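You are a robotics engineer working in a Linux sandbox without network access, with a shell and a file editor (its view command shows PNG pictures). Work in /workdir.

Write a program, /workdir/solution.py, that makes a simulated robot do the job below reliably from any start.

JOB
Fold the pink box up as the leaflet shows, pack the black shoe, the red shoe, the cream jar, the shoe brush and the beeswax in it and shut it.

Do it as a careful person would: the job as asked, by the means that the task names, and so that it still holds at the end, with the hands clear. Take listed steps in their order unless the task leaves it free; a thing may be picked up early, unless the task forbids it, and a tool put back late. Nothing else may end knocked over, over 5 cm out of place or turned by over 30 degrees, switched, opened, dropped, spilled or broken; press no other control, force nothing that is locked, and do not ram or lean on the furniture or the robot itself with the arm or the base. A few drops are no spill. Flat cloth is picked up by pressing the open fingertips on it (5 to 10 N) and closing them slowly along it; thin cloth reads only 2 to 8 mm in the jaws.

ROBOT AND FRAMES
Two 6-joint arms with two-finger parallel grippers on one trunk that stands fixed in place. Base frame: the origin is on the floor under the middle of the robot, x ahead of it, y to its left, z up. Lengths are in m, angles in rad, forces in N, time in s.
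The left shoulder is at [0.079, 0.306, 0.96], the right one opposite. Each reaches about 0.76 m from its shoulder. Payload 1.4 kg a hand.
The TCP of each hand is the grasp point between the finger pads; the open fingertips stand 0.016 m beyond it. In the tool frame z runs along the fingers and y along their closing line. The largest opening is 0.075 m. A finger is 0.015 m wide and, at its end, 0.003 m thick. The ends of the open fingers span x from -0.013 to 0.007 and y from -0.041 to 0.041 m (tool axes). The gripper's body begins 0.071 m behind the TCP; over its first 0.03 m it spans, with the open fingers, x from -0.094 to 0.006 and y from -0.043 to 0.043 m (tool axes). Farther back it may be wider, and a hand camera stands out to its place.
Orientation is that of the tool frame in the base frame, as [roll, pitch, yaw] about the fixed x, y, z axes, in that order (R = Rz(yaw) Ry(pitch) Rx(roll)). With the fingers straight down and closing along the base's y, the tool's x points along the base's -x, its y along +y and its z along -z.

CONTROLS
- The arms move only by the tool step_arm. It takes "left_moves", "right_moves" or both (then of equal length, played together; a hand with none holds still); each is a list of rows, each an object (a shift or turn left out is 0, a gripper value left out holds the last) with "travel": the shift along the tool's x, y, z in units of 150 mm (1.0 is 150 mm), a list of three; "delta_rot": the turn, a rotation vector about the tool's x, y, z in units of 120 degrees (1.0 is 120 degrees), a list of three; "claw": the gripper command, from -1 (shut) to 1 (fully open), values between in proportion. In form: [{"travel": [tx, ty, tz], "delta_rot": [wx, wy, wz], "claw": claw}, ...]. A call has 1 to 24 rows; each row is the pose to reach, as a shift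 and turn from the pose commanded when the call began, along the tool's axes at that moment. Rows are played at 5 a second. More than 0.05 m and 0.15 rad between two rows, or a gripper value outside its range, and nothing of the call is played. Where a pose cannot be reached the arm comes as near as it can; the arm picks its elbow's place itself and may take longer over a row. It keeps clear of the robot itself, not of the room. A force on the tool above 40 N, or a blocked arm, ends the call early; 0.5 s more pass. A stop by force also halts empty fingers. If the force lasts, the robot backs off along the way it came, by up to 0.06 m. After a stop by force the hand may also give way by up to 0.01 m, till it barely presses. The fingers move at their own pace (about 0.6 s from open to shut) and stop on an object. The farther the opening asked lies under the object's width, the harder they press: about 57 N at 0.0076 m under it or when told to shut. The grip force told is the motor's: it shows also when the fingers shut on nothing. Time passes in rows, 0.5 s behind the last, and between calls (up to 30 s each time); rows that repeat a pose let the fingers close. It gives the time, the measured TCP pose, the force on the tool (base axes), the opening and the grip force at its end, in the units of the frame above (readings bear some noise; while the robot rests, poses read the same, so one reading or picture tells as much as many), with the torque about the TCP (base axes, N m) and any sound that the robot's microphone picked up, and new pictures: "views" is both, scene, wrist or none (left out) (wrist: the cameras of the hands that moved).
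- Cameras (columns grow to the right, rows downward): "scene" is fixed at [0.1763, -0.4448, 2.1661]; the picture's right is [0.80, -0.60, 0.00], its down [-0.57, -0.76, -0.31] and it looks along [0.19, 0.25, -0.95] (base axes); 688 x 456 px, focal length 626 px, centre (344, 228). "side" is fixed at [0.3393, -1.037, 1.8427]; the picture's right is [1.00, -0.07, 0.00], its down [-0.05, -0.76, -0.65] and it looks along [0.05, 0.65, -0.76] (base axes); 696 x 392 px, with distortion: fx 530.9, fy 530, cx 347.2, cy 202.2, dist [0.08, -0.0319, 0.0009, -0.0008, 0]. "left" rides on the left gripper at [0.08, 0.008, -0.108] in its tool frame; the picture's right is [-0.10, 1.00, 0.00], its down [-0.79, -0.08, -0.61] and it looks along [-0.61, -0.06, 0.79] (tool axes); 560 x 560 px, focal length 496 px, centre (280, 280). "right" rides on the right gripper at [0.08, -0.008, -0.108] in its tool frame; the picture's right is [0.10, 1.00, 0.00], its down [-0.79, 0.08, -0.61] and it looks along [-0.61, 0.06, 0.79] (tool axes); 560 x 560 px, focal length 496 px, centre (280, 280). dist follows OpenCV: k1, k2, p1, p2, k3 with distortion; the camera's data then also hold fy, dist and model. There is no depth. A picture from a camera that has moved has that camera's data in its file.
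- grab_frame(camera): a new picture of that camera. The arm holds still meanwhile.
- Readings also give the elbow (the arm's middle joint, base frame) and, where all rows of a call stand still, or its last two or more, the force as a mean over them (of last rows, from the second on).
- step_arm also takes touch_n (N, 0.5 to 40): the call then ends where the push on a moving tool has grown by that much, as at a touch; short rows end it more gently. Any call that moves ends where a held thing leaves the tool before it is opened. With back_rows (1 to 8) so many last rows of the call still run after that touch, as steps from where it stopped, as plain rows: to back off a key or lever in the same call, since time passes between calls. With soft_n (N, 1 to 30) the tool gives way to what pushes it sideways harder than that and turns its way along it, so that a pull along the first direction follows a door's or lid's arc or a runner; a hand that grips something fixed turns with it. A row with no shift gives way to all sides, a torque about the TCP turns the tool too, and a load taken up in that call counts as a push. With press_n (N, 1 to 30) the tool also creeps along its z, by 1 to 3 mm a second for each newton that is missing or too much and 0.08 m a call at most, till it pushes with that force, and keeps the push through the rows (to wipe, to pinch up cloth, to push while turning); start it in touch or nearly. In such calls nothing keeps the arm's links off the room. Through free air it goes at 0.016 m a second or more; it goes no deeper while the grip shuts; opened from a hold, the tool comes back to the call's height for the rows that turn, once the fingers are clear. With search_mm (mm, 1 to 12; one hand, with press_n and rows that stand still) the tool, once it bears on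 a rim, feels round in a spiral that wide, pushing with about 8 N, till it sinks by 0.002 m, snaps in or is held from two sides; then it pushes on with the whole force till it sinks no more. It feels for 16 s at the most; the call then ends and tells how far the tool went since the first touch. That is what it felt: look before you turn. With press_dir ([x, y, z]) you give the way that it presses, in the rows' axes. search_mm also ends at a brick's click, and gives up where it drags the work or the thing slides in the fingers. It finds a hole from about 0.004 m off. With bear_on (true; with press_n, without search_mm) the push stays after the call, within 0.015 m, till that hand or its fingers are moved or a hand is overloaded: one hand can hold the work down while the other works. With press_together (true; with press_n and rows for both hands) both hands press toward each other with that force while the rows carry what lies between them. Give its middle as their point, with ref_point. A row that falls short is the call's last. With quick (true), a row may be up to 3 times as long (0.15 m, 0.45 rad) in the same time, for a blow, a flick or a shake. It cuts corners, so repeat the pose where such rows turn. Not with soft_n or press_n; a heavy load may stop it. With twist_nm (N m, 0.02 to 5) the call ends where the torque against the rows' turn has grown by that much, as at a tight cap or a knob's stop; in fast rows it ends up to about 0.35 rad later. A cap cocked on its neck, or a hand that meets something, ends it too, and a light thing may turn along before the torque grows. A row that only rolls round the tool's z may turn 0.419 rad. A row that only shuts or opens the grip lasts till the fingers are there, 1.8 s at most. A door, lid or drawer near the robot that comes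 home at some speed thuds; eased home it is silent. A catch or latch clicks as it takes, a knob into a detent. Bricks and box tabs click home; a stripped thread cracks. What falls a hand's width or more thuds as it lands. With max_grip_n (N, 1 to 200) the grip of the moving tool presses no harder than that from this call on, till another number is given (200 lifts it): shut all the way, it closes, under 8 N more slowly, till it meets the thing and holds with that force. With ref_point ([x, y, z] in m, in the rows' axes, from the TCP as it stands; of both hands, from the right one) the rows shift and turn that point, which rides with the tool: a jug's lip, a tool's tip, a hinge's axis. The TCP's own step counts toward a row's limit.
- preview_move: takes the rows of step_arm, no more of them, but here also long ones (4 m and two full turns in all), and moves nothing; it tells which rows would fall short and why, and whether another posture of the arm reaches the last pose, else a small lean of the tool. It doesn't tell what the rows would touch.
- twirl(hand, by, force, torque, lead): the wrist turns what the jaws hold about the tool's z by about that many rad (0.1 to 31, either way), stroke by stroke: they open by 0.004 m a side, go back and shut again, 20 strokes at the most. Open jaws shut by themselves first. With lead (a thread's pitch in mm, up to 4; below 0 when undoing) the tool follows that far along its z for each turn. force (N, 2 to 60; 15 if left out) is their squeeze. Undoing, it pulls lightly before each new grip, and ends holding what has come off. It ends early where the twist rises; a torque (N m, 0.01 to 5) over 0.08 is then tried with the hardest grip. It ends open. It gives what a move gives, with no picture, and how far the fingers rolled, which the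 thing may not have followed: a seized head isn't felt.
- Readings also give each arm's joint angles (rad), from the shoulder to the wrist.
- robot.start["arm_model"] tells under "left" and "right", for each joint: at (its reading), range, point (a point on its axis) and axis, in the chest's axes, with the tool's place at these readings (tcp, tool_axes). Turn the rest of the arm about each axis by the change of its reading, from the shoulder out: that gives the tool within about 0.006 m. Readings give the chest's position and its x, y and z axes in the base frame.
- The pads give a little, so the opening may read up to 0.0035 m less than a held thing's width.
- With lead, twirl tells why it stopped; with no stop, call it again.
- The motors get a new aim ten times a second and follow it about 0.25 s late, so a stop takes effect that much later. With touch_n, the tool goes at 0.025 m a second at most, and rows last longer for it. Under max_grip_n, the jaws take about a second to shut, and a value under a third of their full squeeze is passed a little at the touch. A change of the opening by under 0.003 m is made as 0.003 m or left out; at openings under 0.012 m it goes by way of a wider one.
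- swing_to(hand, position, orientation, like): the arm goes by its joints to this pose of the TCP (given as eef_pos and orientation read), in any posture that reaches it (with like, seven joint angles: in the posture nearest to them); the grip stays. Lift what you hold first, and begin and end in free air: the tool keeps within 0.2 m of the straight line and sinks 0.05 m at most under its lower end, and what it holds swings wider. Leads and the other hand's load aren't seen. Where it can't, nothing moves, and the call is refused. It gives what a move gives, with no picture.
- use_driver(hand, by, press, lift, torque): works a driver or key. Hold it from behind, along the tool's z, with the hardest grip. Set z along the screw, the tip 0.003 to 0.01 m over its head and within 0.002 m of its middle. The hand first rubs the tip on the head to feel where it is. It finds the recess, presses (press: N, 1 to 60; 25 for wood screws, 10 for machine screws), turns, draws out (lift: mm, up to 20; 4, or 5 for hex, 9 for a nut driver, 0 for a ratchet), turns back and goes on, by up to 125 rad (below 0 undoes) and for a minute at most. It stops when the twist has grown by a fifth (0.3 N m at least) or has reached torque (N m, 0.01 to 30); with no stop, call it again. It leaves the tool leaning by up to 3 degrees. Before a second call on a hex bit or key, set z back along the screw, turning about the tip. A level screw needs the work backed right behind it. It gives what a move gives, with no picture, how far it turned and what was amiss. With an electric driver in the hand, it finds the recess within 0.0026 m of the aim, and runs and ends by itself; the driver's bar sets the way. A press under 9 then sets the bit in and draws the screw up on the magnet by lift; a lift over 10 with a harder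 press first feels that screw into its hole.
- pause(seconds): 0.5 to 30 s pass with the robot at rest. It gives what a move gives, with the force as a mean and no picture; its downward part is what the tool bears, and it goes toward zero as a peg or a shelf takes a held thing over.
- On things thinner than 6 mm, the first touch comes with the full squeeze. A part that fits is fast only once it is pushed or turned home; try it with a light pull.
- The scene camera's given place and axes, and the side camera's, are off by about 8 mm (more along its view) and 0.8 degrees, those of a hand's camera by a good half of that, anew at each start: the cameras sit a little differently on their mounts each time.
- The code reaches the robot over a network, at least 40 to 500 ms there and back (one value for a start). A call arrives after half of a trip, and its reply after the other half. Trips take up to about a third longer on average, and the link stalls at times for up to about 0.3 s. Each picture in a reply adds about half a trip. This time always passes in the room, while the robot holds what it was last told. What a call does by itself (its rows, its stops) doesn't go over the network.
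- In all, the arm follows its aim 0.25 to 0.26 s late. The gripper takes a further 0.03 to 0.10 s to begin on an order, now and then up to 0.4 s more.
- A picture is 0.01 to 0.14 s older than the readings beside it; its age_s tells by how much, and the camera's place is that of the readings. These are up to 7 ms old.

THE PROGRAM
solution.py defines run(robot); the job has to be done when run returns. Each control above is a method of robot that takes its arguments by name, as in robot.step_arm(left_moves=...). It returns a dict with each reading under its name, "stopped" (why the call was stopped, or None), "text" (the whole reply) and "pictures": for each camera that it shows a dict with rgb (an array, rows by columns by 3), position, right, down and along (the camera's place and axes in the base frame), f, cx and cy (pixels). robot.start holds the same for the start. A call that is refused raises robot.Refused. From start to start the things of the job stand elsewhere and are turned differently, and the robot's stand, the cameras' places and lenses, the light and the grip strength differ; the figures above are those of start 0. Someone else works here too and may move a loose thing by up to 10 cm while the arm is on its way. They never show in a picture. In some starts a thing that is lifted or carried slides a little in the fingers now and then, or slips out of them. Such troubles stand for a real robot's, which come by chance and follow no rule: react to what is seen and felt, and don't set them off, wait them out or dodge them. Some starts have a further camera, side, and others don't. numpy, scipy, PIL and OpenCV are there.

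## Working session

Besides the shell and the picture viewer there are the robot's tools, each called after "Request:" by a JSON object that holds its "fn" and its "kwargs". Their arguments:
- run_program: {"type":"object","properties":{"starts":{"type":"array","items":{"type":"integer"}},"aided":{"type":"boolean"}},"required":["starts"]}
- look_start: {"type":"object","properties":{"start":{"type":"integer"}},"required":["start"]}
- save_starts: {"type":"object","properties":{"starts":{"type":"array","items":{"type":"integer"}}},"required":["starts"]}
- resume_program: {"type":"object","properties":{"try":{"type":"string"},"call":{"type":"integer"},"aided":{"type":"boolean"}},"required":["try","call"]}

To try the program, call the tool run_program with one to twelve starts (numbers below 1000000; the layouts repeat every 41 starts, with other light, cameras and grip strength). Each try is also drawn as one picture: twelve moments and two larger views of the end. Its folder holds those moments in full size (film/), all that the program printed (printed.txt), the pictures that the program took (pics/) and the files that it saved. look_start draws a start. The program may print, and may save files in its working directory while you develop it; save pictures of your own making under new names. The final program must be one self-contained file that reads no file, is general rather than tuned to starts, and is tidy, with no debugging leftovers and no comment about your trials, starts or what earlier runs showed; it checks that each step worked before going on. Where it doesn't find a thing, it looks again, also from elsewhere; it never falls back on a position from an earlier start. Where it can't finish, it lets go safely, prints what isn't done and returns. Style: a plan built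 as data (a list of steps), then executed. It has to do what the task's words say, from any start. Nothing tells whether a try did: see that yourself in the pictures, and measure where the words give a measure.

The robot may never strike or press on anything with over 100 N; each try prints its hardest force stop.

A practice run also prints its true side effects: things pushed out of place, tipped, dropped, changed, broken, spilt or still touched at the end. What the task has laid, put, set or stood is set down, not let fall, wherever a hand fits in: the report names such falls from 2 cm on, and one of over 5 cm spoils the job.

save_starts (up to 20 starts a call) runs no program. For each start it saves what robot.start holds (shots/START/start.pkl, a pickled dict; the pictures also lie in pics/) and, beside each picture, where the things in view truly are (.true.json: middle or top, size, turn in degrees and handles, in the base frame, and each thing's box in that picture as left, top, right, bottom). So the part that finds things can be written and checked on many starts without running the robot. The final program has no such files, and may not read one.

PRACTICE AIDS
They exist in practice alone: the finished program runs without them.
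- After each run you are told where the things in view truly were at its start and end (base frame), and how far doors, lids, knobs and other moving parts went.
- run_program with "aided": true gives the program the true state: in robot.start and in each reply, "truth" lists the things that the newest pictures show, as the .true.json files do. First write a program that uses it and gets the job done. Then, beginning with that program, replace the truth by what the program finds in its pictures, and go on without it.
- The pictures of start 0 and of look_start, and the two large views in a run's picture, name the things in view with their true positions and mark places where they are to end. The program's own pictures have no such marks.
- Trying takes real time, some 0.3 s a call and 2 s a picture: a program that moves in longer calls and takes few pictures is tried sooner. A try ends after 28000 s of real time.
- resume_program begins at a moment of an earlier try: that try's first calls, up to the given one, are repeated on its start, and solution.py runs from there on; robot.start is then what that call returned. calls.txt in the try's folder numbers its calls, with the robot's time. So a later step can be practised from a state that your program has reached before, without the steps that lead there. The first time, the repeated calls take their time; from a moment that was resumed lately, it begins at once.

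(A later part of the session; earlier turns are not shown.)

```bash
cd /workdir; cat src/e_start.py src/f_plan.py
```

```text
# ---------------------------------------------------------------- getting about, looking round and calibrating

EYE = np.array([80.0, 0, -108.0])               # a hand camera's place in the tool
GAZE = unit([-0.39, 0, 0.92])                   # the middle of the part of its picture that the fingers leave free


def upright(hand, point, lean=0.0, tilt=0.0, roll=0.0):
    """The tool's turn over a point: leaning out from the arm's foot, tilted sideways and rolled."""
    return rz(bearing(point[0] - 60, point[1] - 300 * SIDE[hand])) @ ry(-lean) @ rx(tilt) @ rz(roll) @ DOWN


def aimed(turn, target, distance):
    """The tool pose with the given turn whose camera looks at the target."""
    return shift(*(np.asarray(target) - apply(turn, EYE + GAZE * distance))) @ turn


def travel(arm, pose):
    """Go to a pose, high enough for the hand and its load to pass over all that stands on the table."""
    obstacles, best = arm.cell.obstacles(), (-np.inf, None)
    ends = stack([Pose(arm.goal.tool, arm.goal.gap), pose])
    for level in TABLE + np.array([0, 100, 140, 180, 220, 260, 300]):
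        raised = shift(z=np.maximum(level - ends.tool[:, 2, 3], 0)) @ ends.tool
        q = solve(arm.hand, np.array([ends.tool[0], *raised, ends.tool[1]]))
        way = forward(arm.hand, np.concatenate([np.linspace(q[i], q[i + 1], count)[1:] for i, count in enumerate((4, 24, 4))]))
        room = hand_clearance(way, np.full(len(way), OPEN), obstacles)
        if arm.load is not None:
            room = np.minimum(room, cKDTree(obstacles).query(apply(way, arm.load))[0].min(1))
        room = room[np.min(length(way[:, None, :3, 3] - ends.tool[:, :3, 3]), 1) > 15]
        room = min(room.min(initial=ENOUGH), 10 * slack(q[1:3]).min() - 20)
        best = max(best, (room, raised, way), key=lambda option: option[0])
        if room >= ENOUGH:
            break
    if arm.load is not None:
        return arm.move(*map(Pose, best[2]), step=30, turn=7, holding=True)
    up, over = best[1]
    if up[2, 3] > ends.tool[0, 2, 3] + 1:
        arm.move(Pose(up), step=40)
    arm.swing(Pose(over, pose.gap))
    if over[2, 3] > pose.tool[2, 3] + 1:
        arm.move(pose, step=35)


def park(cell, *hands, back=0):
    """Take hands out of the way and out of the scene camera's view."""
    for hand in hands or HANDS:
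        arm, place = cell.arms[hand], (200 - 140 * back, (560 + 40 * back) * SIDE[hand], 990)
        if length(arm.goal.tool[:3, 3] - place) > 30 or arm.goal.gap < OPEN - 3:
            travel(arm, Pose(shift(*place) @ upright(hand, place), OPEN))


def back_off(arm):
    """Set down what the hand holds, let go, and draw the fingers out of whatever they are in."""
    arm.resume()
    if arm.load is not None and arm.gap() > 8:
        drop = apply(arm.goal.tool, arm.load)[:, 2].min() - TABLE
        for _ in range(int(drop / 8) + 1):
            arm.move(Pose(shift(z=-8) @ arm.goal.tool, 0.0))
            if arm.push()[2] < -3:
                break
    arm.load, gap = None, min(arm.gap() + 14, OPEN)
    if arm.goal.tool[2, 3] < TABLE + 200:
        arm.move(*[Pose(arm.goal.tool, gap)] * 3, max_grip_n=200)
        back = arm.goal.tool @ shift(z=-30)
        arm.move(Pose(back), Pose(shift(z=35) @ back), step=10)
        while arm.goal.tool[2, 3] < TABLE + 200:
            arm.move(Pose(shift(z=45) @ arm.goal.tool))


def withdraw(cell):
    """Free both hands and park them, as far as that can be done."""
    steps = [functools.partial(back_off, arm) for arm in cell.arms.values()]
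    for step in steps + [functools.partial(park, cell, hand) for hand in HANDS * 2]:
        with contextlib.suppress(Stuck, cell.robot.Refused):
            step()


def find_box(world, view):
    """Bring the box's place up to date from a picture of the whole table, also if it has been moved."""
    angles = world.state.copy(), world.covariance.copy()
    for reach, turn, grain in ((0, 0, 0), (40, 16, 6), (140, 56, 10), (260, 180, 16)):
        world.state, world.covariance = angles[0].copy(), angles[1].copy()
        world.doubt_box(4, 1.5)
        if reach:
            state = world.search_box(view, 16, 6, world.search_box(view, reach, turn, grain=grain), grain=4)
            world.set_box(world.box(state), 20, 8)
        world.search_angles(view)
        if world.see_box(view) > 0.6:
            return
    world.state, world.covariance = angles
    raise Stuck("the box cannot be made out")


def peek(arm, target, like=None, distance=260):
    """A picture of a spot, taken as steeply as can be and from a pose that is like another one."""
    choices = grid((-10, 5, 20, 35), [0], range(-120, 121, 20))
    poses = stack([Pose(aimed(upright(arm.hand, target, *choice), target, distance), OPEN) for choice in choices])
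    room = sweep(arm, poses, arm.cell.obstacles(), spare=-10)[0]
    expect(room.max() > 5, f"the {arm.hand} hand cannot get a view")
    costs = length(solve(arm.hand, poses.tool) - solve(arm.hand, arm.goal.tool if like is None else like)) + choices[:, 0] / 25
    travel(arm, poses[np.where(room > 5, costs, np.inf).argmin()])
    return arm.cell.look(arm.hand)


def find_thing(cell, view, name):
    """Look for a thing where it was, and then all over the table."""
    tiles = grid(np.arange(cell.near_edge + 90, 800, 180), np.arange(cell.left_edge - 90, -720, -180))
    last = [([cell.things[name][:2, 3]], 20)] if name in cell.things else []
    for centres, reach in last + [(tiles, 94)]:
        score, pose = see_thing(view, cell.world, name, centres, reach)
        if score > SURE[name] and cell.inside_table(pose[:2, 3]) > -5:
            cell.things[name] = pose
            return True
    return False


def look_round(cell, names):
    """Search the table with the hands' cameras, for things that the camera over it does not show."""
    spots = grid(cell.near_edge + np.array([90, 290]), np.arange(cell.left_edge - 90, -640, -200))
    for spot in sorted(spots, key=lambda spot: spot[1]):
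        arm = cell.arms[HANDS[int(spot[1] < 0)]]
        if all(name in cell.things for name in names):
            break
        with contextlib.suppress(Stuck, cell.robot.Refused):
            park(cell, OTHER[arm.hand])
            view = peek(arm, (*spot, TABLE), distance=370)
            for name in names:
                if name not in cell.things:
                    find_thing(cell, view, name)
    park(cell)


def survey(cell, surroundings=False):
    """With the hands parked, see where the box and the loose things are, and if wanted all else."""
    world = cell.world
    park(cell)
    view = cell.look("scene")
    find_box(world, view)
    if surroundings:
        cell.near_edge, cell.left_edge = see_table(view, world)
    missing = [name for name in THINGS if name not in cell.packed and not find_thing(cell, view, name)]
    if surroundings:
        leaflet, match = see_leaflet(view, world)
        expect(match > 0.6, "the leaflet cannot be made out")
        cell.fixtures = apply(leaflet, LEAFLET)
        cell.fixtures = np.r_[cell.fixtures, see_bystanders(view, world, cell.obstacles())]
    unknown = [name for name in missing if name not in cell.things]
    if unknown:
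        park(cell, back=1)
        view = cell.look("scene")
        unknown = [name for name in unknown if not find_thing(cell, view, name)]
    if unknown and all(arm.calibrated for arm in cell.arms.values()):
        look_round(cell, unknown)
    print("  survey", world.state[:3], believed(world), "|", truebox(), hinges(), "missing", missing, thing_errors(cell))  #D


def calibration_views(cell, hand, count):
    """Poses as unlike each other as can be from which the hand's camera sees the blank's rim."""
    arm, box, random = cell.arms[hand], cell.world.box(), np.random.default_rng(len(cell.setbacks))
    corners = apply(box, [(x, y, 0) for x in (-135, 135) for y in (-125, 110, 230)])
    poses = stack([Pose(aimed(upright(hand, target, *random.uniform((-10, -35, -100), (35, 35, 100))), target,
                              random.uniform(250, 330)), OPEN) for target in random.choice(corners, 1500)])
    x, y, z = poses.point().T
    poses = poses[(x > 250) & (x < 500) & (y * SIDE[hand] > -130) & (np.minimum(z, apply(poses.tool, EYE)[:, 2]) > TABLE + 100)]
    poses = poses[sweep(arm, poses, cell.fixtures, spare=-30)[0] > 15]
    joints = arm.plan(poses)[0] * (2, 2, 2, 1.5, 1.5, 0.7)
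    chosen = [np.linalg.norm(joints - joints.mean(0), axis=1).argmin()]
    while len(chosen) < count:
        chosen.append(np.linalg.norm(joints[:, None] - joints[chosen], axis=2).min(1).argmax())
    return [poses[i] for i in chosen]


def calibrate(cell, hand, wanted=7):
    """Learn where an arm's fingers truly are from pictures of them and of the flat blank, which must lie still."""
    arm, world = cell.arms[hand], cell.world
    before, fingers, matched = copy.deepcopy(world), False, 0
    for pose in calibration_views(cell, hand, 2 * wanted):
        try:
            travel(arm, pose)
        except cell.robot.Refused:
            continue
        view = cell.look(hand)
        fingers = fingers or world.see_fingers(view)
        if matched < 2:
            matched += world.see_box(view, world.search_box(view, 48, 8), (30, 20)) > 0.6
        else:
            matched += world.see_box(view) > 0.6
        if fingers and matched >= wanted:
            break
    park(cell, hand)
    after, view = copy.deepcopy(before), cell.look("scene")
    find_box(after, view)
    if not fingers or matched < wanted or (apart(after.box(), before.box()) > (3, 1)).any():
        cell.world = after
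        raise Stuck(f"the {hand} arm's calibration did not come out")
    world.see_box(view)
    arm.calibrated = True


# ---------------------------------------------------------------- arranging the two arms

FINGER_END = 6.3            # half the width of a fingertip
ENOUGH = 22.0               # more room than this is worth nothing
FRONT = family("front wall") + ["left front ear", "right front ear"]


class Way:
    """A way to use one hand on the box. It is laid out in the box's frame, and then given to an arm."""

    cost = 0.0

    def given(self, arm, box):
        way = copy.copy(self)
        way.arm, way.frame = arm, box @ self.frame
        return way

    def follow(self, before, after):
        """Go along with the box when it turns out to be a little elsewhere."""
        self.frame = after @ inverse(before) @ self.frame

    def miss(self):
        """How far the fingertip is from where it was sent, in the base frame."""
        return self.arm.goal.point(self.arm.tool()) - self.arm.goal.point()


class Finger(Way):
    """One finger, steered in the cross-section of a crease: x outward and z up from the hinge line."""

    def __init__(self, frame, sense, pitch, along=0.0):
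        self.frame, self.sense, self.along, self.pitch = frame, sense, along, pitch
        self.cost = abs(pitch) / 8

    def at(self, x, z, lean, gap, force=(0, 0), inner=False):
        """The outer finger's tip, or the inner one's, at a point; lean tips the hand outward."""
        spot = np.array([-FINGER_END * np.sign(self.pitch), self.sense * (gap if inner else -gap) / 2, TIP])
        turn = ry(lean) @ rz(90 * self.sense) @ DOWN @ ry(self.pitch)
        return Pose(self.frame @ shift(x, self.along, z) @ turn @ shift(*-spot), gap,
                    self.frame[:3, :3] @ (force[0], 0, force[1]), spot)

    def place(self):
        return self.arm.goal.point(inverse(self.frame) @ self.arm.tool())[::2]

    def push(self):
        return (self.arm.push() @ self.frame[:3, :3])[::2]


class Hold(Way):
    """Both open fingertips pressing the blank to the table."""

    def __init__(self, spot, roll, lean, force, gap=OPEN):
        self.frame, self.turn = shift(*spot, CARD), rz(roll) @ DOWN @ ry(lean)
        self.spot = np.array([-FINGER_END * np.sign(lean), 0, TIP])
        self.force, self.gap, self.cost = force, gap, abs(lean) / 15

    def at(self, height, share=0.0):
        return Pose(self.frame @ shift(z=height) @ self.turn @ shift(*-self.spot), self.gap,
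                    self.frame[:3, :3] @ self.force * share, self.spot)

    def outline(self):
        return [self.at(65), self.at(32), self.at(0), self.at(0, 1)]


def holds(spots, rolls, force):
    return [Hold(spot, roll + flip, lean, force)
            for spot in spots for roll in rolls for flip in (0, 180) for lean in (-30, -15, 0, 15, 30)]


class Pinch(Way):
    """The jaws hold an upright wall from above."""

    def __init__(self, wall, thickness, roll, lean):
        self.frame, self.wall, self.gap, self.cost = np.eye(4), wall, thickness + 18, abs(lean) / 10
        self.turn = rz(roll) @ DOWN @ ry(lean) @ shift(z=-TIP)

    def at(self, height, share=0.0):
        return Pose(self.frame @ self.wall @ self.turn @ shift(z=-height), self.gap * (1 - share))

    def outline(self):
        return [self.at(55), self.at(28), self.at(0), self.at(0, 1)]


def pinches(walls, thickness):
    return [Pinch(wall, thickness, roll, lean) for wall in walls for roll in (0, 180) for lean in (-30, -15, 0, 15, 30)]


def front_pinches(*places, height=31):
    return pinches([shift(x, -67.4, height) for x in places], 9.6)


def nearby(points, poses, distance):
    places = poses.tool[..., :3, 3].reshape(-1, 3)
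    return points[((points > places.min(0) - distance) & (points < places.max(0) + distance)).all(1)]


def sweep(arm, poses, obstacles, tall=NOTHING, spare=-3):
    """Pose by pose, the room that an arm has, and the balls that it fills: truly, as read and as commanded."""
    world, hand = arm.cell.world, arm.hand
    expected, command, room = arm.plan(poses)
    frames = links(hand, np.stack([expected + world.offsets(hand), expected, command], -2))
    filled = balls(frames, poses.gap[..., None])
    filled[..., 0, :, :] = apply(world.stand(hand), filled[..., 0, :, :])
    tips = apply(poses.tool, np.multiply.outer(poses.gap, [(0, 0.5, 0), (0, -0.5, 0)]) + (0, 0, TIP))
    rooms = [room, 100 - length(frames[6][..., 2, :3, 3] - frames[6][..., 1, :3, 3]),
             (beam_distance(filled[..., ::2, :, :]) - np.maximum(RADII, 8)).min((-1, -2)),
             np.where((tips[..., 2] < TABLE + 3.5) | (poses.force[..., 2:] < -6), arm.cell.inside_table(tips), ENOUGH).min(-1),
             hand_clearance(poses.tool, poses.gap, nearby(obstacles, poses, 220)) + spare]
    tall = np.r_[tall, obstacles[obstacles[:, 2] > TABLE + 70]]
    if len(tall):
        distances = cKDTree(tall).query(filled[..., 0, BEHIND_HAND, :], distance_upper_bound=110)[0]
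        rooms.append((distances - RADII[BEHIND_HAND]).min(-1))
    return np.minimum(np.min(rooms, 0), ENOUGH), filled


def between(these, those):
    """The least room between the balls of two arms: truly, and as the robot reckons when it moves either."""
    these, those = these[..., (0, 2, 1, 2), :, :] - (350, 0, 900), those[..., (0, 1, 2, 2), :, :] - (350, 0, 900)
    these, those = these.astype(np.float32), those.astype(np.float32)
    squares = (these ** 2).sum(-1)[..., None] + (those ** 2).sum(-1)[..., None, :] - 2 * these @ those.swapaxes(-1, -2)
    return (np.sqrt(abs(squares)) - np.maximum(RADII[:, None] + RADII, 10)).min((-1, -2, -3))


class Ways:
    """Those of some ways for which the box itself leaves room. It is given as points, at once or for each pose."""

    def __init__(self, ways, points):
        poses = stack([stack(way.outline()) for way in ways])
        stages = points if isinstance(points, list) else [points] * poses.gap.shape[1]
        room = np.min([hand_clearance(poses.tool[:, i], poses.gap[:, i], stage) + 3 for i, stage in enumerate(stages)], 0)
        room, self.body = np.minimum(room, hand_bottom(poses.tool, poses.gap).min(1)), np.r_[stages[0], stages[-2]]
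        self.ways, self.poses = np.array(ways)[room > 0], poses[room > 0]
        self.room, self.tall = np.minimum(room[room > 0] * 2, ENOUGH), self.body[self.body[:, 2] > 70][::3]

    def open_to(self, arm, box, obstacles, spare=-3):
        """The ways that an arm can go when the box is at a place, as (way, room, balls) and the best first."""
        poses = self.poses.moved(box)
        index = np.flatnonzero(slack(solve(arm.hand, poses.tool)).min(1) > -3)
        if not len(index) or beam_distance(apply(box, self.body[::2])).min(initial=ENOUGH) < 6:
            return []
        room, filled = sweep(arm, poses[index], obstacles, apply(box, self.tall), spare)
        found = zip(self.ways[index], np.minimum(room.min(1), self.room[index]), filled)
        return sorted([option for option in found if option[1] > 0], key=lambda option: option[0].cost - option[1])


def pair_up(arm, box, work, help, least):
    """An arm's best working way, with the best way for the other one to help if that is wanted: (score, ways)."""
    cell, best, helpers = arm.cell, (least, []), None
    other = cell.arms[OTHER[arm.hand]]
    for way, room, filled in work.open_to(arm, box, cell.fixtures):
        if room - way.cost <= best[0]:
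            break
        if help is None:
            return room - way.cost, [way.given(arm, box)]
        helpers = help.open_to(other, box, cell.fixtures) if helpers is None else helpers
        hopes = np.array([min(room, its_room) - way.cost - helper.cost for helper, its_room, _ in helpers])
        for first in range(0, len(helpers), 12):
            group = [i for i in np.argsort(-hopes, kind="stable")[first:first + 12] if hopes[i] > best[0]]
            if not group:
                break
            theirs = np.array([helpers[i][2] for i in group])
            spare = np.minimum(between(filled, theirs[:, -1:]).min(1), between(filled[:1], theirs[:, :-1]).min(1))
            scores = np.minimum(hopes[group], spare - way.cost - [helpers[i][0].cost for i in group])
            if scores.max() > best[0]:
                best = scores.max(), [way.given(arm, box), helpers[group[scores.argmax()]][0].given(other, box)]
    return best


def arrange(cell, phases, box, least):
    """The best score above the least, and the ways, for one hand to work through phases given as (work, help)."""
    best = least, []
    for arm in cell.arms.values():
        score, ways = ENOUGH, []
        for work, help in phases:
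            its_score, its_ways = pair_up(arm, box, work, help, best[0])
            score, ways = min(score, its_score), ways + its_ways
            if not its_ways:
                break
        else:
            best = score, ways
    return best
```

```bash
cd /workdir; cat src/g_fold.py
```

```text
# ---------------------------------------------------------------- folding

def check_box(cell, hand, *ways):
    """Make sure from close by, else from above, that the box has not been moved, and let the ways follow it."""
    world, before = cell.world, cell.world.box()
    world.doubt_box(2, 0.7)
    seen = any(world.see_box(cell.look(camera)) > 0.6 for camera in (hand, "scene"))
    print("  check", hand, seen, apart(world.box(), before))  #D
    expect(seen and (apart(world.box(), before) < (12, 4)).all(), "the box is not where it was")
    for way in ways:
        way.follow(before, world.box())


def take_hold(hold):
    hold.arm.move(hold.at(45), hold.at(28))
    hold.arm.settle(1.5)
    hold.arm.move(hold.at(8), hold.at(3), hold.at(0), *[hold.at(0, 1)] * 3, step=10)
    show("hold", hold)
    expect(length(hold.miss()) < 12 and hold.arm.gap() > 1, "the hand did not get hold of the box")


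def let_go(hold):
    hold.arm.move(*[hold.at(0)] * 3, hold.at(15), hold.at(60), step=15)


def take_places(cell, way, hold=None):
    """Bring the working hand over its place, and let the other one hold the box."""
    park(cell, OTHER[way.arm.hand])
    travel(way.arm, Pose(way.outline()[0].tool, OPEN))
    if hold:
        travel(hold.arm, hold.at(60))
        check_box(cell, hold.arm.hand, way, hold)
        take_hold(hold)
    check_box(cell, way.arm.hand, way)


@contextlib.contextmanager
def in_place(cell, way, hold=None):
    take_places(cell, way, hold)
    yield way.arm
    if hold:
        let_go(hold)
    park(cell, OTHER[way.arm.hand])


def swept(angles, name, *stages, without=()):
    """The box's points at all stages of a crease's turn."""
    fixed = set(PANELS) - set(family(name))
    return np.concatenate([surface(angles, without)] + [surface({**angles, name: stage}, fixed) for stage in stages])


class SideStroke(Finger):
    """The outer finger's pad lifts a side wall by its edge."""

    WIDTH, YIELD, FIRM, LEAN, GAP = 41.1, 5.7, 11.0, 4.0, 74.0

    def beside(self, height, force=(0, 0), off=5.0):
        return self.at(self.WIDTH + off, height - CARD / 2, self.LEAN, self.GAP, force)

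    def along_arc(self, angle, rest, overlap, most):
        """The pose with the wall at an angle, its edge so far up the pad, and the force that this takes."""
        need = self.YIELD * np.clip((angle - rest) / (18 + 0.4 * rest), 0, 1)
        inward = min(most, max(need, 2.0) / max(sin(angle), 0.01))
        lift = (need - inward * sin(angle)) / max(cos(angle), 0.3)
        x, z = self.WIDTH * cos(angle) + CARD / 2 * sin(angle), self.WIDTH * sin(angle) - CARD / 2 * cos(angle)
        return self.at(x, z - overlap, self.LEAN, self.GAP, (-inward, lift))

    def outline(self):
        return [self.beside(60), self.along_arc(0, 0, 0, self.FIRM), self.along_arc(24, 0, 0, self.FIRM),
                self.along_arc(45, 5, 3, 8), self.along_arc(70, 5, 3, 8)]


def lift_side_ways(angles, name):
    frame, outward = crease_frame(angles, name), np.sign(CREASE[name][0, 3])
    strokes = [SideStroke(frame, sense, pitch) for sense in (1, -1) for pitch in (-30, -20, -10, 0, 10, 20)]
    holding = holds([(-outward * x, 0) for x in (20, 45, 70)], (-35, -15, 0, 15, 35), (2 * outward, 0, -23))
    return [(Ways(strokes, surface(angles, family(name))), Ways(holding, swept(angles, name, 70)))]


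def touch_table(finger, above, down):
    """Set the fingertip on the table, and take the height read there for the table's."""
    finger.arm.move(above)
    finger.arm.settle()
    finger.arm.move(Pose(down.tool, down.gap, at=down.at), down, step=5)
    if -1.5 < finger.miss()[2] < 5:
        finger.frame = shift(z=finger.miss()[2]) @ finger.frame


def meet_edge(stroke, force):
    """Push the finger against the flap's edge, and take the place where it stops for the edge's. Tells if it does stop."""
    touch_table(stroke, stroke.beside(10), stroke.beside(0, (0, -2)))
    stroke.arm.move(stroke.beside(0, (-3, -3), 0), stroke.beside(0, (-force, -2), 0), step=6)
    if length(stroke.miss()[:2]) > 16:
        return False
    stroke.frame = shift(*np.clip(stroke.miss()[:2], -10, 10)) @ stroke.frame
    stroke.arm.move(stroke.beside(0, (-force, -2), 0), step=6)
    show("anch", stroke)
    return True


def lift_side(cell, name, stroke, hold):
    """A first, short stroke leaves the edge a little off the table, so that the second gets under it."""
    with in_place(cell, stroke, hold) as arm:
        frame = stroke.frame
        cell.world.set_angle(name, 0, 15)
        for angle in range(10, 39, 4) if meet_edge(stroke, stroke.FIRM) else ():
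            arm.move(stroke.along_arc(angle, 0, 0, stroke.FIRM), step=3)
            show(angle, stroke)
            if stroke.push()[0] > -6:
                arm.move(stroke.at(-20, 25, stroke.LEAN, stroke.GAP))
            if stroke.place()[1] > stroke.WIDTH * sin(23) - CARD / 2:
                break
        stroke.frame = frame
        arm.move(stroke.beside(12), step=12)
        if not meet_edge(stroke, 8):
            arm.move(stroke.beside(0))
        arm.move(*[stroke.along_arc(angle, 5, 3, 8) for angle in range(10, 71, 5)], step=3)
        show("up", stroke)
        lifted = stroke.push()[0] < -2.5
        stroke.frame = frame
        arm.move(stroke.at(stroke.place()[0], 35, stroke.LEAN, stroke.GAP), stroke.beside(35), stroke.beside(60), step=10)
        expect(lifted, f"the {name} slipped off the finger")
        cell.world.set_angle(name, 43, 5)


class Clamp(Finger):
    """The jaws take a raised flap from its free edge and turn it round its crease; the table holds the rest flat."""

    RADIUS, PEAK = 18.0, 152.0

    def around(self, angle, inner=0.0, outer=0.0, back=0.0, press=0.0):
        """The tool in line with the flap at an angle, the pads so far to its inner and outer side."""
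        radius = self.RADIUS + back
        return self.at(radius * cos(angle) + outer * sin(angle), radius * sin(angle) - outer * cos(angle),
                       90 - angle, inner + outer, (0, -press))

    def outline(self):
        return [self.around(75, 8, 32, 60), self.around(75, 8, 32), self.around(110), self.around(self.PEAK, press=3)]


def bend_side_ways(angles, name):
    frame = crease_frame(angles, name)
    clamps = [Clamp(frame, sense, pitch) for sense in (1, -1) for pitch in (-40, -30, -20, -10, 0, 10, 20)]
    return [(Ways(clamps, surface(angles, family(name))), None)]


def bend_side(cell, name, clamp):
    with in_place(cell, clamp) as arm:
        arm.move(clamp.around(75, 8, 32, 60), clamp.around(75, 8, 32, 30))
        arm.settle(1.5)
        arm.move(clamp.around(75, 8, 32))
        show("astride", clamp)
        cell.world.set_angle(name, 0, 30)
        arm.move(*[clamp.around(75, 8, outer) for outer in (24, 16, 8)], *[clamp.around(75, half, half) for half in (4, 0, 0, 0)])
        show("clamped", clamp)
        expect(1 < arm.gap() < 7, f"the {name} is not between the jaws")
        arm.move(*[clamp.around(angle, press=3) for angle in np.linspace(80, clamp.PEAK, 12)], turn=7)
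        cell.call("pause", seconds=7)
        show("over", clamp)
        arm.move(*[clamp.around(angle) for angle in range(135, 84, -10)])
        arm.move(*[clamp.around(85, 12, 12)] * 3, clamp.around(85, 12, 12, 60))
        show("rel", clamp)
        cell.world.set_angle(name, 85, 3)


def mix(before, after, share):
    return {name: angle + (after[name] - angle) * share for name, angle in before.items()}


class Grip(Way):
    """The jaws take a flap and lead it from where it stands over a peak, and back to where it will rest.

    With no pitch the tool points at the crease, else partly along it. To spare the wrist it may start rolled ahead
    of the flap, which the jaws then bring round as they shut.
    """

    def __init__(self, name, stages, sense, pitch, ahead, spot):
        self.name, self.spot, self.pitch, self.sense, self.ahead = name, spot, pitch, sense, ahead
        self.start, self.peak, self.rest = stages
        self.taken = {**self.start, name: self.start[name] + ahead}
        self.turn = rz(pitch) @ pose_of(np.c_[(0, sense, 0), (0, 0, -sense), (-1, 0, 0)])
        self.frame, self.cost = np.eye(4), ahead / 15

    def at(self, angles, play=0.0, back=0.0):
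        lead, pivot = max(self.taken[self.name] - angles[self.name], 0), 8 * cos(self.pitch)
        flap = self.frame @ crease_frame(angles, self.name) @ ry(-angles[self.name]) @ shift(*self.spot)
        return Pose(flap @ shift(pivot) @ ry(-lead) @ shift(-pivot) @ self.turn @ shift(z=-TIP - back), 2 * play + 0.5 * lead)

    def through(self, before, after, count):
        return [self.at(mix(before, after, share)) for share in np.linspace(0, 1, count)]

    def outline(self):
        return [self.at(self.start, 10, 50), self.at(self.start, 10), *self.through(self.taken, self.peak, 4), self.at(self.rest, 10, 50)]


def grip_ways(angles, name, peak, places, touched, holding, held=()):
    """Ways to grip a flap at places given as (pitch, spot), and to hold the box meanwhile."""
    peak = {**angles, **peak}
    rest = {**mix(peak, angles, 0.6), name: 0.635 * (peak[name] - 11)}
    grips = [Grip(name, (angles, peak, rest), sense, pitch, ahead, spot)
             for sense in (1, -1) for pitch, spot in places for ahead in (0, 25, 50)]
    stages = [mix(angles, peak, share) for share in (0, 0, 0, 1 / 3, 2 / 3, 1)] + [rest]
    return [(Ways(grips, [surface(stage, touched) for stage in stages]),
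             Ways(holding, np.concatenate([surface(stage, held) for stage in stages[2:6]])))]


def ear_ways(angles, name):
    outward, up = np.sign(CREASE[name][0, 3]), np.sign(crease_frame(angles, name)[2, 1])
    places = [(up * pitch, (33 - 6 * cos(pitch), up)) for pitch in (60, 75, 90, 105, 120)]
    spots = [(-outward * x, y) for x, y in ((65, 0), (80, 175), (0, 200), (70, -125))]
    return grip_ways(angles, name, {name: 153}, places, (name, PANELS[name][0]), holds(spots, (-45, 0, 45, 90), (0, 0, -8)))


def wing_ways(angles, name):
    up = np.sign(CREASE[name][0, 3])
    places = [(up * pitch, (16 + 8 * sin(pitch), up * 18 * sin(pitch))) for pitch in (20, 40, 55, 70, 85)]
    return grip_ways(angles, name, {name: 145, "back wall": min(angles["back wall"], 30)}, places, [name], front_pinches(-75, -40, 0, 40, 75), FRONT)


def flap_ways(angles, name):
    places = [(pitch, (15 + 6 * abs(sin(pitch)), 85 * np.sign(pitch) * (abs(pitch) > 35))) for pitch in range(-75, 76, 15)]
    return grip_ways(angles, name, {name: 118, "back wall": min(angles["back wall"], 20)}, places, [name], front_pinches(-75, -40, 0, 40, 75), FRONT)


def turn_flap(cell, name, grip, hold):
    with in_place(cell, grip, hold) as arm:
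        arm.move(*[grip.at(grip.start, 10, 50)] * 2, grip.at(grip.start, 10, 30))
        arm.settle(1.5)
        arm.move(grip.at(grip.start, 10), grip.at(grip.start, 4), *grip.through(grip.start, grip.taken, 5), *[grip.at(grip.taken)] * 3, step=10)
        show("clamped", grip)
        expect(1 < arm.gap() < 7, f"the {name} is not between the jaws")
        arm.move(*grip.through(grip.taken, grip.peak, 12), turn=7)
        cell.call("pause", seconds=5)
        show("over", grip)
        expect(arm.gap() > 1, f"the {name} slipped from the jaws")
        arm.move(*grip.through(grip.peak, grip.rest, 6), *[grip.at(grip.rest, 10)] * 2, grip.at(grip.rest, 10, 50), turn=7)
        show("rel", grip)
        for crease, angle in grip.rest.items():
            if abs(angle - grip.start[crease]) > 0.1:
                cell.world.set_angle(crease, angle, 5)


class Roll(Finger):
    """The inner fingertip lifts the front wall by the inner wall's edge, pushes it over and presses it down inside."""

    WIDTH, TORQUE, BACK, GAP, LEAN = 87.6, 270.0, 2.7, 55.0, -2.0
    TOP, TOP_WIDTH = 41.1, 6.6

    def tip(self, x, z, force=(0, 0), gap=GAP, lean=LEAN):
        return self.at(x, z, lean, gap, force, inner=True)

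    def beside(self, height, force=(0, 0), off=5.0):
        return self.tip(self.WIDTH + self.BACK + off, height - CARD / 2, force)

    def rising(self, angle, overlap, rest=None, peak=45):
        """The three panels rise as one, their edge so far up the finger's back; rest is where they spring back to."""
        need = np.interp(angle, (0, 22, 40, 85), (0, 300, 310, 220)) / self.WIDTH
        inward = min(8.0, max(need, 2.0) / max(sin(angle), 0.01))
        if rest:
            need *= np.clip((angle - rest) / (peak - rest), 0, 1)
            inward = need / sin(angle)
        lift = (need - inward * sin(angle)) / max(cos(angle), 0.3)
        x, z = self.WIDTH * cos(angle) + CARD / 2 * sin(angle), self.WIDTH * sin(angle) - CARD / 2 * cos(angle)
        return self.tip(x + self.BACK + 0.17 * overlap, z - overlap, (-inward, lift))

    def tipping(self, angle, overlap):
        """The front wall stands against the sides, and the inner wall tips over by an angle."""
        radius = self.WIDTH - self.TOP - overlap
        along, across = np.array([-sin(angle), cos(angle)]), np.array([-cos(angle), -sin(angle)])
        x, z = (self.BACK, self.TOP) + radius * along - CARD / 2 * across
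        force = np.interp(angle, (0, 28, 90), (0, 255, 210)) / radius
        ease = np.interp(angle, (45, 80), (0, 1))
        return self.tip(x + 2 * ease, z, (1.3 * ease - force * cos(angle), -force * sin(angle)))

    def astride(self, gap, z, press=0.0):
        """The jaws lie round the doubled wall."""
        return self.tip(-4.5 - max(gap - 9, 0) / 2, z, (0, -press), gap, 0)

    def outline(self):
        return [self.beside(60), self.rising(0, 0), self.rising(45, 3), self.tipping(28, 8), self.tipping(60, 8),
                self.tip(-30, 31, (1, -10), 42, 0), self.tip(-8, 5, (0, -22), 0, 0)]


def roll_ways(angles, name):
    frame = crease_frame(angles, name)
    rolls = [Roll(frame, sense, pitch) for sense in (1, -1) for pitch in (-30, -20, -10, 0, 10, 20)]
    holding = holds([(x, 45) for x in (-35, 0, 35)], (70, 90, 110), (0, -3, -22))
    return [(Ways(rolls, surface(angles, FRONT)), Ways(holding, swept(angles, name, 90)))]


def raise_front(roll):
    """Each stroke leaves the edge higher, so that the next gets farther under it; the last tips the inner wall over."""
    arm, frame = roll.arm, roll.frame
    meet_edge(roll, 7)
    arm.move(*[roll.rising(angle, 0) for angle in (6, 12, 18, 20, 18, 12, 6)], roll.beside(4, (-2, 0), 0), roll.beside(4), step=4)
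    show("rel", roll)
    roll.frame = frame
    meet_edge(roll, 5)
    arm.move(*[roll.rising(angle, 3) for angle in range(5, 46, 5)], step=5)
    show(45, roll)
    expect(roll.push()[0] < -1.5, "the front wall slipped off the finger")
    arm.move(*[roll.rising(angle, 3, 20) for angle in range(40, 9, -10)], roll.beside(6), step=10)
    arm.move(*[roll.rising(angle, 9, 18, 40) for angle in (*range(12, 61, 4), *range(65, 96, 5))], step=8)
    show(95, roll)
    for last in range(30, 91, 15):
        arm.move(*[roll.tipping(angle, 9) for angle in (last - 10, last - 5, last)], step=5)
        show(("tip", last), roll)
        expect(length(roll.push()) > 3, "the inner wall slipped off the finger")


def latch_front(cell, roll):
    """Press the inner wall down, pinch it home, and push it down under a light grip till its tabs click."""
    arm, clicks = roll.arm, cell.clicks
    for x, z, force in ((-30, 36, 8), (-30, 31, 10), (-28, 25, 10), (-26, 19, 9), (-23, 13, 7), (-23, 13, 10), (-23, 13, 13)):
        arm.move(roll.tip(x, z, (1, -force), 42, 0), step=4)
        show(("down", z), roll)
        if roll.place()[1] < 17:
            break
    for gap in (26, 20, 14):
        arm.move(*[roll.tip(1.5 - gap, 10, (0, 0), gap, 0)] * 2, step=4)
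    for grip in (15, 13, 16, 14, 18, 12):
        if arm.gap() > 10:
            arm.move(*[roll.astride(0, 10)] * 6, *[roll.astride(0, 5, 22)] * 4, step=4, max_grip_n=200)
            show("pinched", roll)
        if cell.clicks < clicks + 2:
            arm.move(*[roll.astride(20, 13)] * 4, step=4)
            arm.move(*[roll.astride(0, 13)] * 8, step=4, max_grip_n=grip)
            arm.move(*[roll.astride(0, 5, 22)] * 4, step=4)
            show(("pushed", grip, arm.reading("grasp_force")), roll)
        if cell.clicks >= clicks + 2:
            break
    arm.move(roll.astride(0, 6), *[roll.astride(28, 8)] * 4, step=4, max_grip_n=200)
    expect(cell.clicks >= clicks + 2, "the inner wall's tabs did not click into their slots")
    arm.move(roll.astride(28, 70))
    show("rel", roll)


def roll_front(cell, name, roll, hold):
    with in_place(cell, roll, hold):
        raise_front(roll)
        latch_front(cell, roll)
        for crease, angle in ((name, 90), ("wall top", 82), ("inner wall", 98)):
            cell.world.set_angle(crease, angle, 0.05)


class LidStroke(Finger):
    """The back of the shut fingers goes under the edge of the lid's flap and raises lid and back wall."""

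    WIDTH, TILT, MOST = 201.5, 8.0, 96.0

    def beside(self, height):
        return self.at(self.WIDTH + 12, height, 30, 0.0)

    def under(self, angle, rest=0.0):
        """The edge lies on the fingers' back at an angle; rest is where the lid springs back to."""
        need, overlap = np.interp(angle, (rest, rest + 26, 100), (0, 260, 220)) / self.WIDTH, 20.0
        lean, slant = np.interp(angle, (20, 80), (30, 10)), max(angle, 35)
        x = self.WIDTH * cos(angle) + 6 - overlap * sin(lean)
        return self.at(x, self.WIDTH * sin(angle) - overlap * cos(lean), lean, 0.0, (-need * cos(90 - slant), need * sin(90 - slant)))

    def outline(self):
        return [self.beside(70), self.beside(3)] + [self.under(angle) for angle in (10, 35, 60, 80, self.MOST)]


def raise_lid_ways(angles, name):
    frame = crease_frame(angles, name)
    strokes = [LidStroke(frame, sense, pitch, along) for sense in (1, -1) for pitch in (-30, -15, 0, 15) for along in (-60, 0, 60)]
    return [(Ways(strokes, surface(angles, family(name))),
             Ways(front_pinches(-60, 0, 60, height=15), swept({**angles, "lid": 22}, name, 20, 45, 70, 86, without=FRONT)))]


def raise_lid(cell, name, stroke, hold):
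    """The holding hand tips the box, so that the lid's edge comes off the table."""
    with in_place(cell, stroke, hold) as arm:
        toe = hold.frame @ shift(y=-72.2)
        hold.arm.move(hold.at(0, 1).moved(toe @ rx(stroke.TILT) @ inverse(toe)), turn=2)
        show("tilt", hold)
        arm.move(*[stroke.beside(70)] * 2, stroke.beside(25))
        arm.settle(1.5)
        arm.move(stroke.beside(3), stroke.under(7), step=8)
        show("under", stroke)
        cell.world.set_angle(name, 0, 30)
        arm.move(*[stroke.under(angle) for angle in range(10, 35, 4)], step=10)
        show(34, stroke)
        expect(stroke.push()[0] < -0.7, "the fingers did not get under the lid")
        hold.arm.move(hold.at(0, 1), turn=2)
        arm.move(*[stroke.under(angle) for angle in np.arange(36, stroke.MOST + 1, 4)], step=16)
        show("top", stroke)
        cell.call("pause", seconds=3)
        arm.move(*[stroke.under(angle, 54) for angle in range(92, 41, -5)], step=20)
        arm.move(Pose(shift(z=50) @ arm.goal.tool))
        show("back", stroke)
        cell.world.set_angle(name, 42, 15)
        cell.world.set_angle("lid", 1, 2)
```

```bash
cd /workdir; cat src/h_pack.py src/i_move.py
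```

```text
# ---------------------------------------------------------------- handling the things

SLOTS = {"black shoe": (52, -24, 0), "red shoe": (52, 32, 0), "cream jar": (-84, -20, 0),
         "shoe brush": (-62, 40, 0), "beeswax": (-33, -20, 90)}
HOVER = 80.0


class Grasp(Way):
    """The jaws take a thing across, pitched along it. If they come skewed, they turn it their way as they shut."""

    def __init__(self, name, across, pitch, skew=0):
        long, wide, high = THINGS[name]
        self.frame, self.skew, self.kind = np.eye(4), skew, (across % 180 * (long > wide), pitch)
        self.width = long if abs(sin(across)) > 0.9 else wide
        self.turn = shift(z=max(high / 2, 14)) @ rz(across) @ DOWN @ ry(pitch) @ shift(z=10 - TIP)
        self.cost = abs(pitch) / 10 + abs(skew) / 4 + (self.width > wide)

    def at(self, height, gap, skewed=False):
        return Pose(self.frame @ shift(z=height) @ rz(self.skew * skewed) @ self.turn, gap)


class Pick(Grasp):
    def outline(self):
        return [self.at(height, min(self.width + 30, OPEN), True) for height in (HOVER, 35, 0)]


class Place(Grasp):
    def outline(self):
        return [self.at(height, self.width + 2) for height in (HOVER, 35, 0)]


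class Transfers:
    """The ways in which either hand can pick a thing up, to choose from for a goal."""

    def __init__(self, cell, name, obstacles):
        long, wide, _ = THINGS[name]
        turns = range(0, 360, 30 if long == wide else 90 if long < 60 else 180)
        choices = list(itertools.product(turns, range(-45, 46, 15)))
        skews = (0,) if long == wide else (-30, -15, 0, 15, 30)
        picks = Ways([Pick(name, *choice, skew) for choice in choices for skew in skews], NOTHING)
        self.options, self.hope, self.easy = [], -np.inf, False
        for arm in cell.arms.values():
            best = {pick.kind: (room, pick.given(arm, cell.things[name]))
                    for pick, room, _ in reversed(picks.open_to(arm, cell.things[name], obstacles))}
            if best:
                places = [Place(name, *choice) for choice in choices]
                self.options.append((arm, best, Ways([place for place in places if place.kind in best], NOTHING)))
            for room, pick in best.values():
                self.hope, self.easy = max(self.hope, room - pick.cost), self.easy or (abs(pick.kind[1]) <= 15 and room > 7)

    def best(self, goal, obstacles, least, spare):
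        """The best score above the least, and the pick and the place that have it."""
        best = least, []
        for arm, picks, places in self.options:
            for place, room, _ in places.open_to(arm, goal, obstacles, spare):
                its_room, pick = picks[place.kind]
                if min(room, its_room) - pick.cost > best[0]:
                    best = min(room, its_room) - pick.cost, [pick, place.given(arm, goal)]
        return best


def look_for(cell, view, name, expected):
    """A thing's pose near where it is expected, turned as little from that as can be."""
    score, seen = see_thing(view, cell.world, name, [expected[:2, 3]], 26, expected[2, 3] - TABLE)
    print("  look", name, "%.2f" % score, None if seen is None else place_of(seen) - place_of(expected))  #D
    if score > LIKELY[name]:
        return shift(*seen[:3, 3]) @ rz(place_of(expected)[2] + wrap(place_of(seen)[2] - place_of(expected)[2], min(LOOKS[name][3], 180)))


def pick_up(cell, name, pick):
    arm = pick.arm
    park(cell, OTHER[arm.hand])
    seen = look_for(cell, peek(arm, apply(pick.frame, (0, 0, 15)), pick.at(HOVER, OPEN, True).tool), name, pick.frame)
    if seen is None:
        del cell.things[name]
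    expect(seen is not None and (apart(seen, pick.frame) < (20, 20)).all(), f"the {name} is not where it was")
    pick.frame = cell.things[name] = seen
    above, near, down = pick.outline()
    travel(arm, above)
    arm.move(near.toward(down, -0.3))
    arm.settle(1.5)
    arm.move(down, step=12)
    show("astride", pick)
    expect(pick.miss()[2] < 3, f"the fingers came down on the {name}")
    arm.move(*[pick.at(0, 0.0, True)] * 7, max_grip_n=20)
    show("gripped", pick)
    expect(-10 < arm.gap() - pick.width < 3, f"the {name} is not between the jaws")
    arm.load = apply(inverse(pick.turn), thing_points(name))
    del cell.things[name]
    arm.move(pick.at(15, 0.0, True), pick.at(50, 0.0, True), step=15, holding=True)


def set_down(cell, name, place):
    """Lower the thing to its place, allowing for how it lies in the jaws; gives the pose at which it is left."""
    arm, goal = place.arm, place.frame
    travel(arm, place.at(50, 0.0))
    arm.settle(1.5)
    expect(arm.gap() > 10, f"the {name} slipped from the jaws")
    held = arm.tool() @ inverse(place.turn)
    held = box_at(*place_of(held)) @ shift(z=held[2, 3] - TABLE)
    seen = look_for(cell, cell.look(arm.hand), name, held)
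    if seen is not None and (apart(seen, held) > (3, 3)).any():
        place.frame = goal @ inverse(seen) @ held
    arm.move(place.at(40, 0.0), place.at(10, 0.0), place.at(-2, 0.0), step=10, holding=True)
    show("down", place)
    expect(place.miss()[2] < 6, f"the {name} did not come down to its place")
    gap = arm.gap() + 10
    arm.move(*[place.at(-1, gap)] * 3, max_grip_n=200)
    arm.load = None
    arm.move(place.at(35, gap), place.at(HOVER, gap), step=15)
    seen = look_for(cell, cell.look(arm.hand), name, goal)
    return goal if seen is None else seen


def slot(cell, name, box):
    """A thing's place in the box; the shoes go to the end that lies to the left."""
    sides = [np.sign(pose[0, 3] * SLOTS[other][0]) for other, pose in cell.packed.items()]
    x, y, yaw = SLOTS[name]
    return box @ shift(x * (sides[0] if sides else np.copysign(1, box[1, 0])), y, CARD) @ rz(yaw)


def transfer(cell, name, pick, place):
    """Take a thing into the box or to another place on the table."""
    pick_up(cell, name, pick)
    pose = set_down(cell, name, place)
    if pose[2, 3] > TABLE + CARD / 2:
        cell.packed[name] = inverse(cell.world.box()) @ pose
    else:
        cell.things[name] = pose
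        cell.put_aside.add(name)


class Space:
    """The part of the table that the box and the hands are going to need."""

    def __init__(self, cell, boxes, poses=()):
        points = surface(cell.world.angles(), lowest=0)
        floor = np.r_[points[points[:, 2] < 50, :2], grid(range(-100, 101, 25), range(-50, 51, 25))]
        floor = apply(np.array([cell.world.box(), *boxes]), np.c_[floor, np.zeros(len(floor))])[..., :2]
        self.floor, self.poses = cKDTree(floor.reshape(-1, 2)), stack(poses) if poses else None

    def room(self, points):
        """How much room a thing, given as points, leaves."""
        room = self.floor.query(points[:, :2])[0].min() - 14
        return room if self.poses is None else min(room, hand_clearance(self.poses.tool, self.poses.gap, points).min() - 6)


def ways_aside(cell, name, space):
    """The pick and place that take a thing out of a space: far from the table's middle, but in easy reach."""
    obstacles = cell.obstacles(name)
    goals = box_at(*grid(np.arange(cell.near_edge + 34, 600, 25), np.arange(cell.left_edge - 34, -600, -25), range(0, 180, 30)).T)
    points = apply(goals, thing_points(name)[::3])
    crowding = np.maximum(45 - cKDTree(obstacles).query(points, distance_upper_bound=50)[0].min(1), 0)
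    reach = np.min([length(goals[:, :2, 3] - foot[:2, 3]) for foot in FOOT.values()], 0)
    costs = np.maximum(400 - length(goals[:, :2, 3] - (390, 0)), 0) / 15 + crowding / 4 + np.maximum(abs(reach - 340) - 120, 0) / 8
    usable = (cell.inside_table(points).min(1) > 8) & (crowding < 25) & (space.floor.query(points[..., :2], distance_upper_bound=30)[0].min(1) > 24)
    transfers, best = Transfers(cell, name, obstacles), (-np.inf, [])
    for i in sorted(np.flatnonzero(usable), key=costs.__getitem__):
        if min(transfers.hope, 14) - costs[i] <= best[0]:
            break
        if space.room(points[i]) > 10:
            score, ways = transfers.best(goals[i], obstacles, max(best[0] + costs[i], 0), -10)
            best = max(best, (min(score, 14) - costs[i] if ways else -np.inf, ways), key=lambda option: option[0])
    if best[1]: print("== aside", name, "%.0f" % best[0], best[1][0].arm.hand, place_of(cell.things[name]), place_of(best[1][1].frame))  #D
    return best[1]


def make_room(cell, space):
    """Put aside what lies in a space; tells whether anything did."""
    rooms = {name: space.room(apply(pose, thing_points(name))) for name, pose in cell.things.items()}
    crowding = sorted((name for name in rooms if rooms[name] < 0), key=rooms.get, reverse=True)
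    for name in crowding:
        ways = ways_aside(cell, name, space)
        expect(ways, f"there is no place to put the {name} aside")
        transfer(cell, name, *ways)
    return bool(crowding)


# ---------------------------------------------------------------- moving the box

def glide(stops):
    """The box's poses, at most 20 mm and 5 degrees apart, on the straight ways between places."""
    stops = np.array(stops)
    legs = [np.linspace(a, b, int(max(length((b - a)[:2]) / 20, abs(b - a)[2] / 5)) + 2)[1:] for a, b in zip(stops, stops[1:])]
    return box_at(*np.concatenate([stops[:1], *legs]).T)


def box_room(cell, boxes):
    """The room that the box has at some poses: to the fixtures, to the robot, and before it tips off the table."""
    points = apply(boxes, surface(cell.world.angles(), lowest=0)[::2])
    rooms = [cKDTree(cell.fixtures).query(points, distance_upper_bound=40)[0] - 5, beam_distance(points), points[..., 0] - 70,
             cell.inside_table(apply(boxes, [(0, 0, 0), (0, 55, 0)])) - 30]
    return np.min([room.min(-1) for room in rooms], 0)


class Routes:
    """The ways on which the box has room to go from where it is: straight, or by a spot on which it is turned."""

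    def __init__(self, cell):
        self.cell, self.start, self.spans = cell, place_of(cell.world.box()), {}
        self.least = min(10, box_room(cell, cell.world.box()) - 2)

    def clear(self, boxes):
        return box_room(self.cell, boxes) >= self.least

    def span(self, spot):
        """The least and the greatest turn that the box can make on a spot."""
        if spot not in self.spans:
            self.spans[spot] = 1, -1
            if self.clear(glide([self.start, (*spot, self.start[2])])).all():
                clear = self.clear(box_at(*spot, self.start[2] + np.arange(0, 361, 6)))
                self.spans[spot] = 6 - 6 * np.cumprod(clear[::-1]).sum(), 6 * np.cumprod(clear).sum() - 6
        return self.spans[spot]

    def to(self, goal):
        """The box's poses on the shortest way to a goal, if there is one."""
        start, goal, options = self.start, place_of(goal), []
        turn = wrap(goal[2] - start[2])
        for turn in (turn, turn - np.copysign(360, turn)):
            options += [(turn, None)] + [(turn, spot) for spot in itertools.product(range(300, 501, 25), range(-160, 241, 40))]

        def stops(turn, spot):
            return np.array([start] + ([(*spot, start[2]), (*spot, start[2] + turn)] if spot else []) + [(*goal[:2], start[2] + turn)])

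        for turn, spot in sorted(options, key=lambda option: length(np.diff(stops(*option), axis=0) * (1, 1, 4)).sum()):
            if spot is None or self.span(spot)[0] <= turn <= self.span(spot)[1]:
                if self.clear(glide(stops(turn, spot)[-2:])).all():
                    return glide(stops(turn, spot))


class Press:
    """Shut fingertips that press on a spot of the flat blank and take it along."""

    FORCE, DRAG = 9.0, 0.4
    SPOTS = [(panel.format(end), (sign * x, y)) for sign, end in zip((-1, 1), ENDS) for panel, x, y in (
        ("inner wall", 100, -140), ("front wall", 105, -91), ("{} front ear", 142, -94), ("{} back ear", 142, 88),
        ("back wall", 105, 88), ("{} wing", 133, 175), ("lid", 95, 130), ("lid", 95, 215), ("lid flap", 85, 252))]

    def __init__(self, arm, spot, lean):
        self.arm, self.spot, self.lean = arm, np.array([*spot, CARD]), lean

    def at(self, box, height=0.0, way=None):
        """Over the spot, or pressing on it and dragging it some way."""
        point, end = apply(box, self.spot) + (0, 0, height), np.array([-FINGER_END * np.sign(self.lean), 0, TIP])
        force = (0, 0, 0) if way is None else self.FORCE * (self.DRAG * unit(way) - (0, 0, 1))
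        return Pose(shift(*point) @ upright(self.arm.hand, point, self.lean) @ shift(*-end), 0.0, force, end)

    def along(self, boxes):
        return [self.at(box, 0, way) for box, way in zip(boxes, np.gradient(apply(boxes, self.spot), axis=0))]


def best_slide(cell, boxes):
    """The two presses that can take the blank farthest through a row of poses, and how many poses that is."""
    angles, options = cell.world.angles(), {}
    flat = [spot for panel, spot in Press.SPOTS if apply(unfold(np.eye(4), angles)[panel], (*spot, 0))[2] < 1.5]
    for hand, arm in cell.arms.items():
        presses = [Press(arm, spot, lean) for spot in flat for lean in (0, 15, 30)]
        poses = stack([stack([press.at(boxes[0], 60), *press.along(boxes)]) for press in presses])
        room, filled = sweep(arm, poses, cell.fixtures)
        room[:, 1:] = np.minimum(room[:, 1:], hand_clearance(inverse(boxes) @ poses.tool[:, 1:], poses.gap[:, 1:], surface(angles)))
        options[hand] = list(zip(presses, np.minimum.accumulate(room, 1), filled))
    pairs = []
    for (this, this_room, these), (that, that_room, those) in itertools.product(*options.values()):
        span, room = length(this.spot - that.spot), np.minimum(this_room, that_room)
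        if span > 150 and room[2] > 5:
            cost = max(300 - span, 0) / 15 + (this.lean + that.lean) / 10
            pairs.append(((room > 5).sum() - 1, min(room[room > 5][-1], 12) - cost, [this, that], these, those))
    best = (1, 0, None)
    for count, score, presses, these, those in sorted(pairs, key=lambda pair: pair[:2], reverse=True):
        if count > best[0]:
            clear = np.minimum.accumulate(between(these, those)) > 12
            best = max(best, (min(count, clear.sum() - 1), score, presses), key=lambda option: option[:2])
    return best[0], best[2]


def slide(cell, presses, boxes):
    def move(poses, **options):
        cell.move({press.arm: poses(press) for press in presses}, **options)

    park(cell)
    for press in presses:
        travel(press.arm, press.at(boxes[0], 60))
    check_box(cell, presses[0].arm.hand)
    move(lambda press: [press.at(boxes[0], 8)], step=20)
    move(lambda press: [press.at(boxes[0]), press.at(boxes[0], 0, np.zeros(3)), press.along(boxes)[0]], step=6)
    move(lambda press: press.along(boxes)[1:], step=11)
    cell.world.set_box(boxes[-1], 8, 3)
    move(lambda press: [press.at(boxes[-1], 0, np.zeros(3)), press.at(boxes[-1]), press.at(boxes[-1], 60)], step=12)


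def best_carry(cell, boxes):
    """The pinch that can take the box farthest through a row of poses, and how many poses that is."""
    angles, best = cell.world.angles(), (1, -np.inf, None)
    sides = [f"{end} side" for end in ENDS if angles[f"{end} side"] > 75]
    walls = [crease_frame(angles, name) @ ry(4) @ shift(y=y, z=23) @ rz(90) for name in sides for y in (-35, 0, 35)]
    ways = Ways(pinches(walls, CARD) + (front_pinches(-70, 0, 70) if angles["inner wall"] > 80 else []),
                np.r_[surface(angles, sides + FRONT), cell.contents()])
    for arm in cell.arms.values():
        rooms = dict(zip(ways.ways, ways.room))
        for count, box in enumerate(boxes, 1):
            rooms = {way: min(room, rooms[way]) for way, room, _ in ways.open_to(arm, box, cell.fixtures) if way in rooms and room > 5}
            if not rooms:
                break
            way = max(rooms, key=lambda way: rooms[way] - way.cost)
            best = max(best, (count, rooms[way] - way.cost, way.given(arm, boxes[0])), key=lambda option: option[:2])
    return best[0], best[2]


def carry(cell, pinch, boxes):
    with in_place(cell, pinch) as arm:
        take_hold(pinch)
        start = inverse(cell.world.box())
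        arm.move(*[pinch.at(0, 1).moved(box @ start) for box in boxes[1:]], step=14, turn=5)
        arm.settle(1.5)
        pinch.frame = boxes[-1]
        cell.world.set_box(boxes[-1], 6, 2)
        let_go(pinch)


def bring_box(cell, goal):
    """Take the box to a goal leg by leg: by a wall if one stands, else by pressing on it."""
    for _ in range(8):
        if (apart(cell.world.box(), goal) < (10, 4)).all():
            return
        boxes = Routes(cell).to(goal)
        expect(boxes is not None, "the box has no way to where it should go")
        walled = any(cell.world.angle(f"{end} side") > 75 for end in ENDS)
        count, means = (best_carry if walled else best_slide)(cell, boxes)
        expect(count > 1, "the hands cannot move the box on")
        print("== leg", place_of(boxes[0]), place_of(boxes[count - 1]), count, "of", len(boxes), means.arm.hand if walled else [(p.spot[:2], p.lean) for p in means])  #D
        start, leg = inverse(boxes[0]), boxes[:count]
        poses = [means.at(0).moved(box @ start) for box in leg] if walled else [pose for press in means for pose in press.along(leg)]
        if not make_room(cell, Space(cell, boxes, poses)):
            (carry if walled else slide)(cell, means, leg)
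        survey(cell)
    raise Stuck("the box does not get to where it should go")
```

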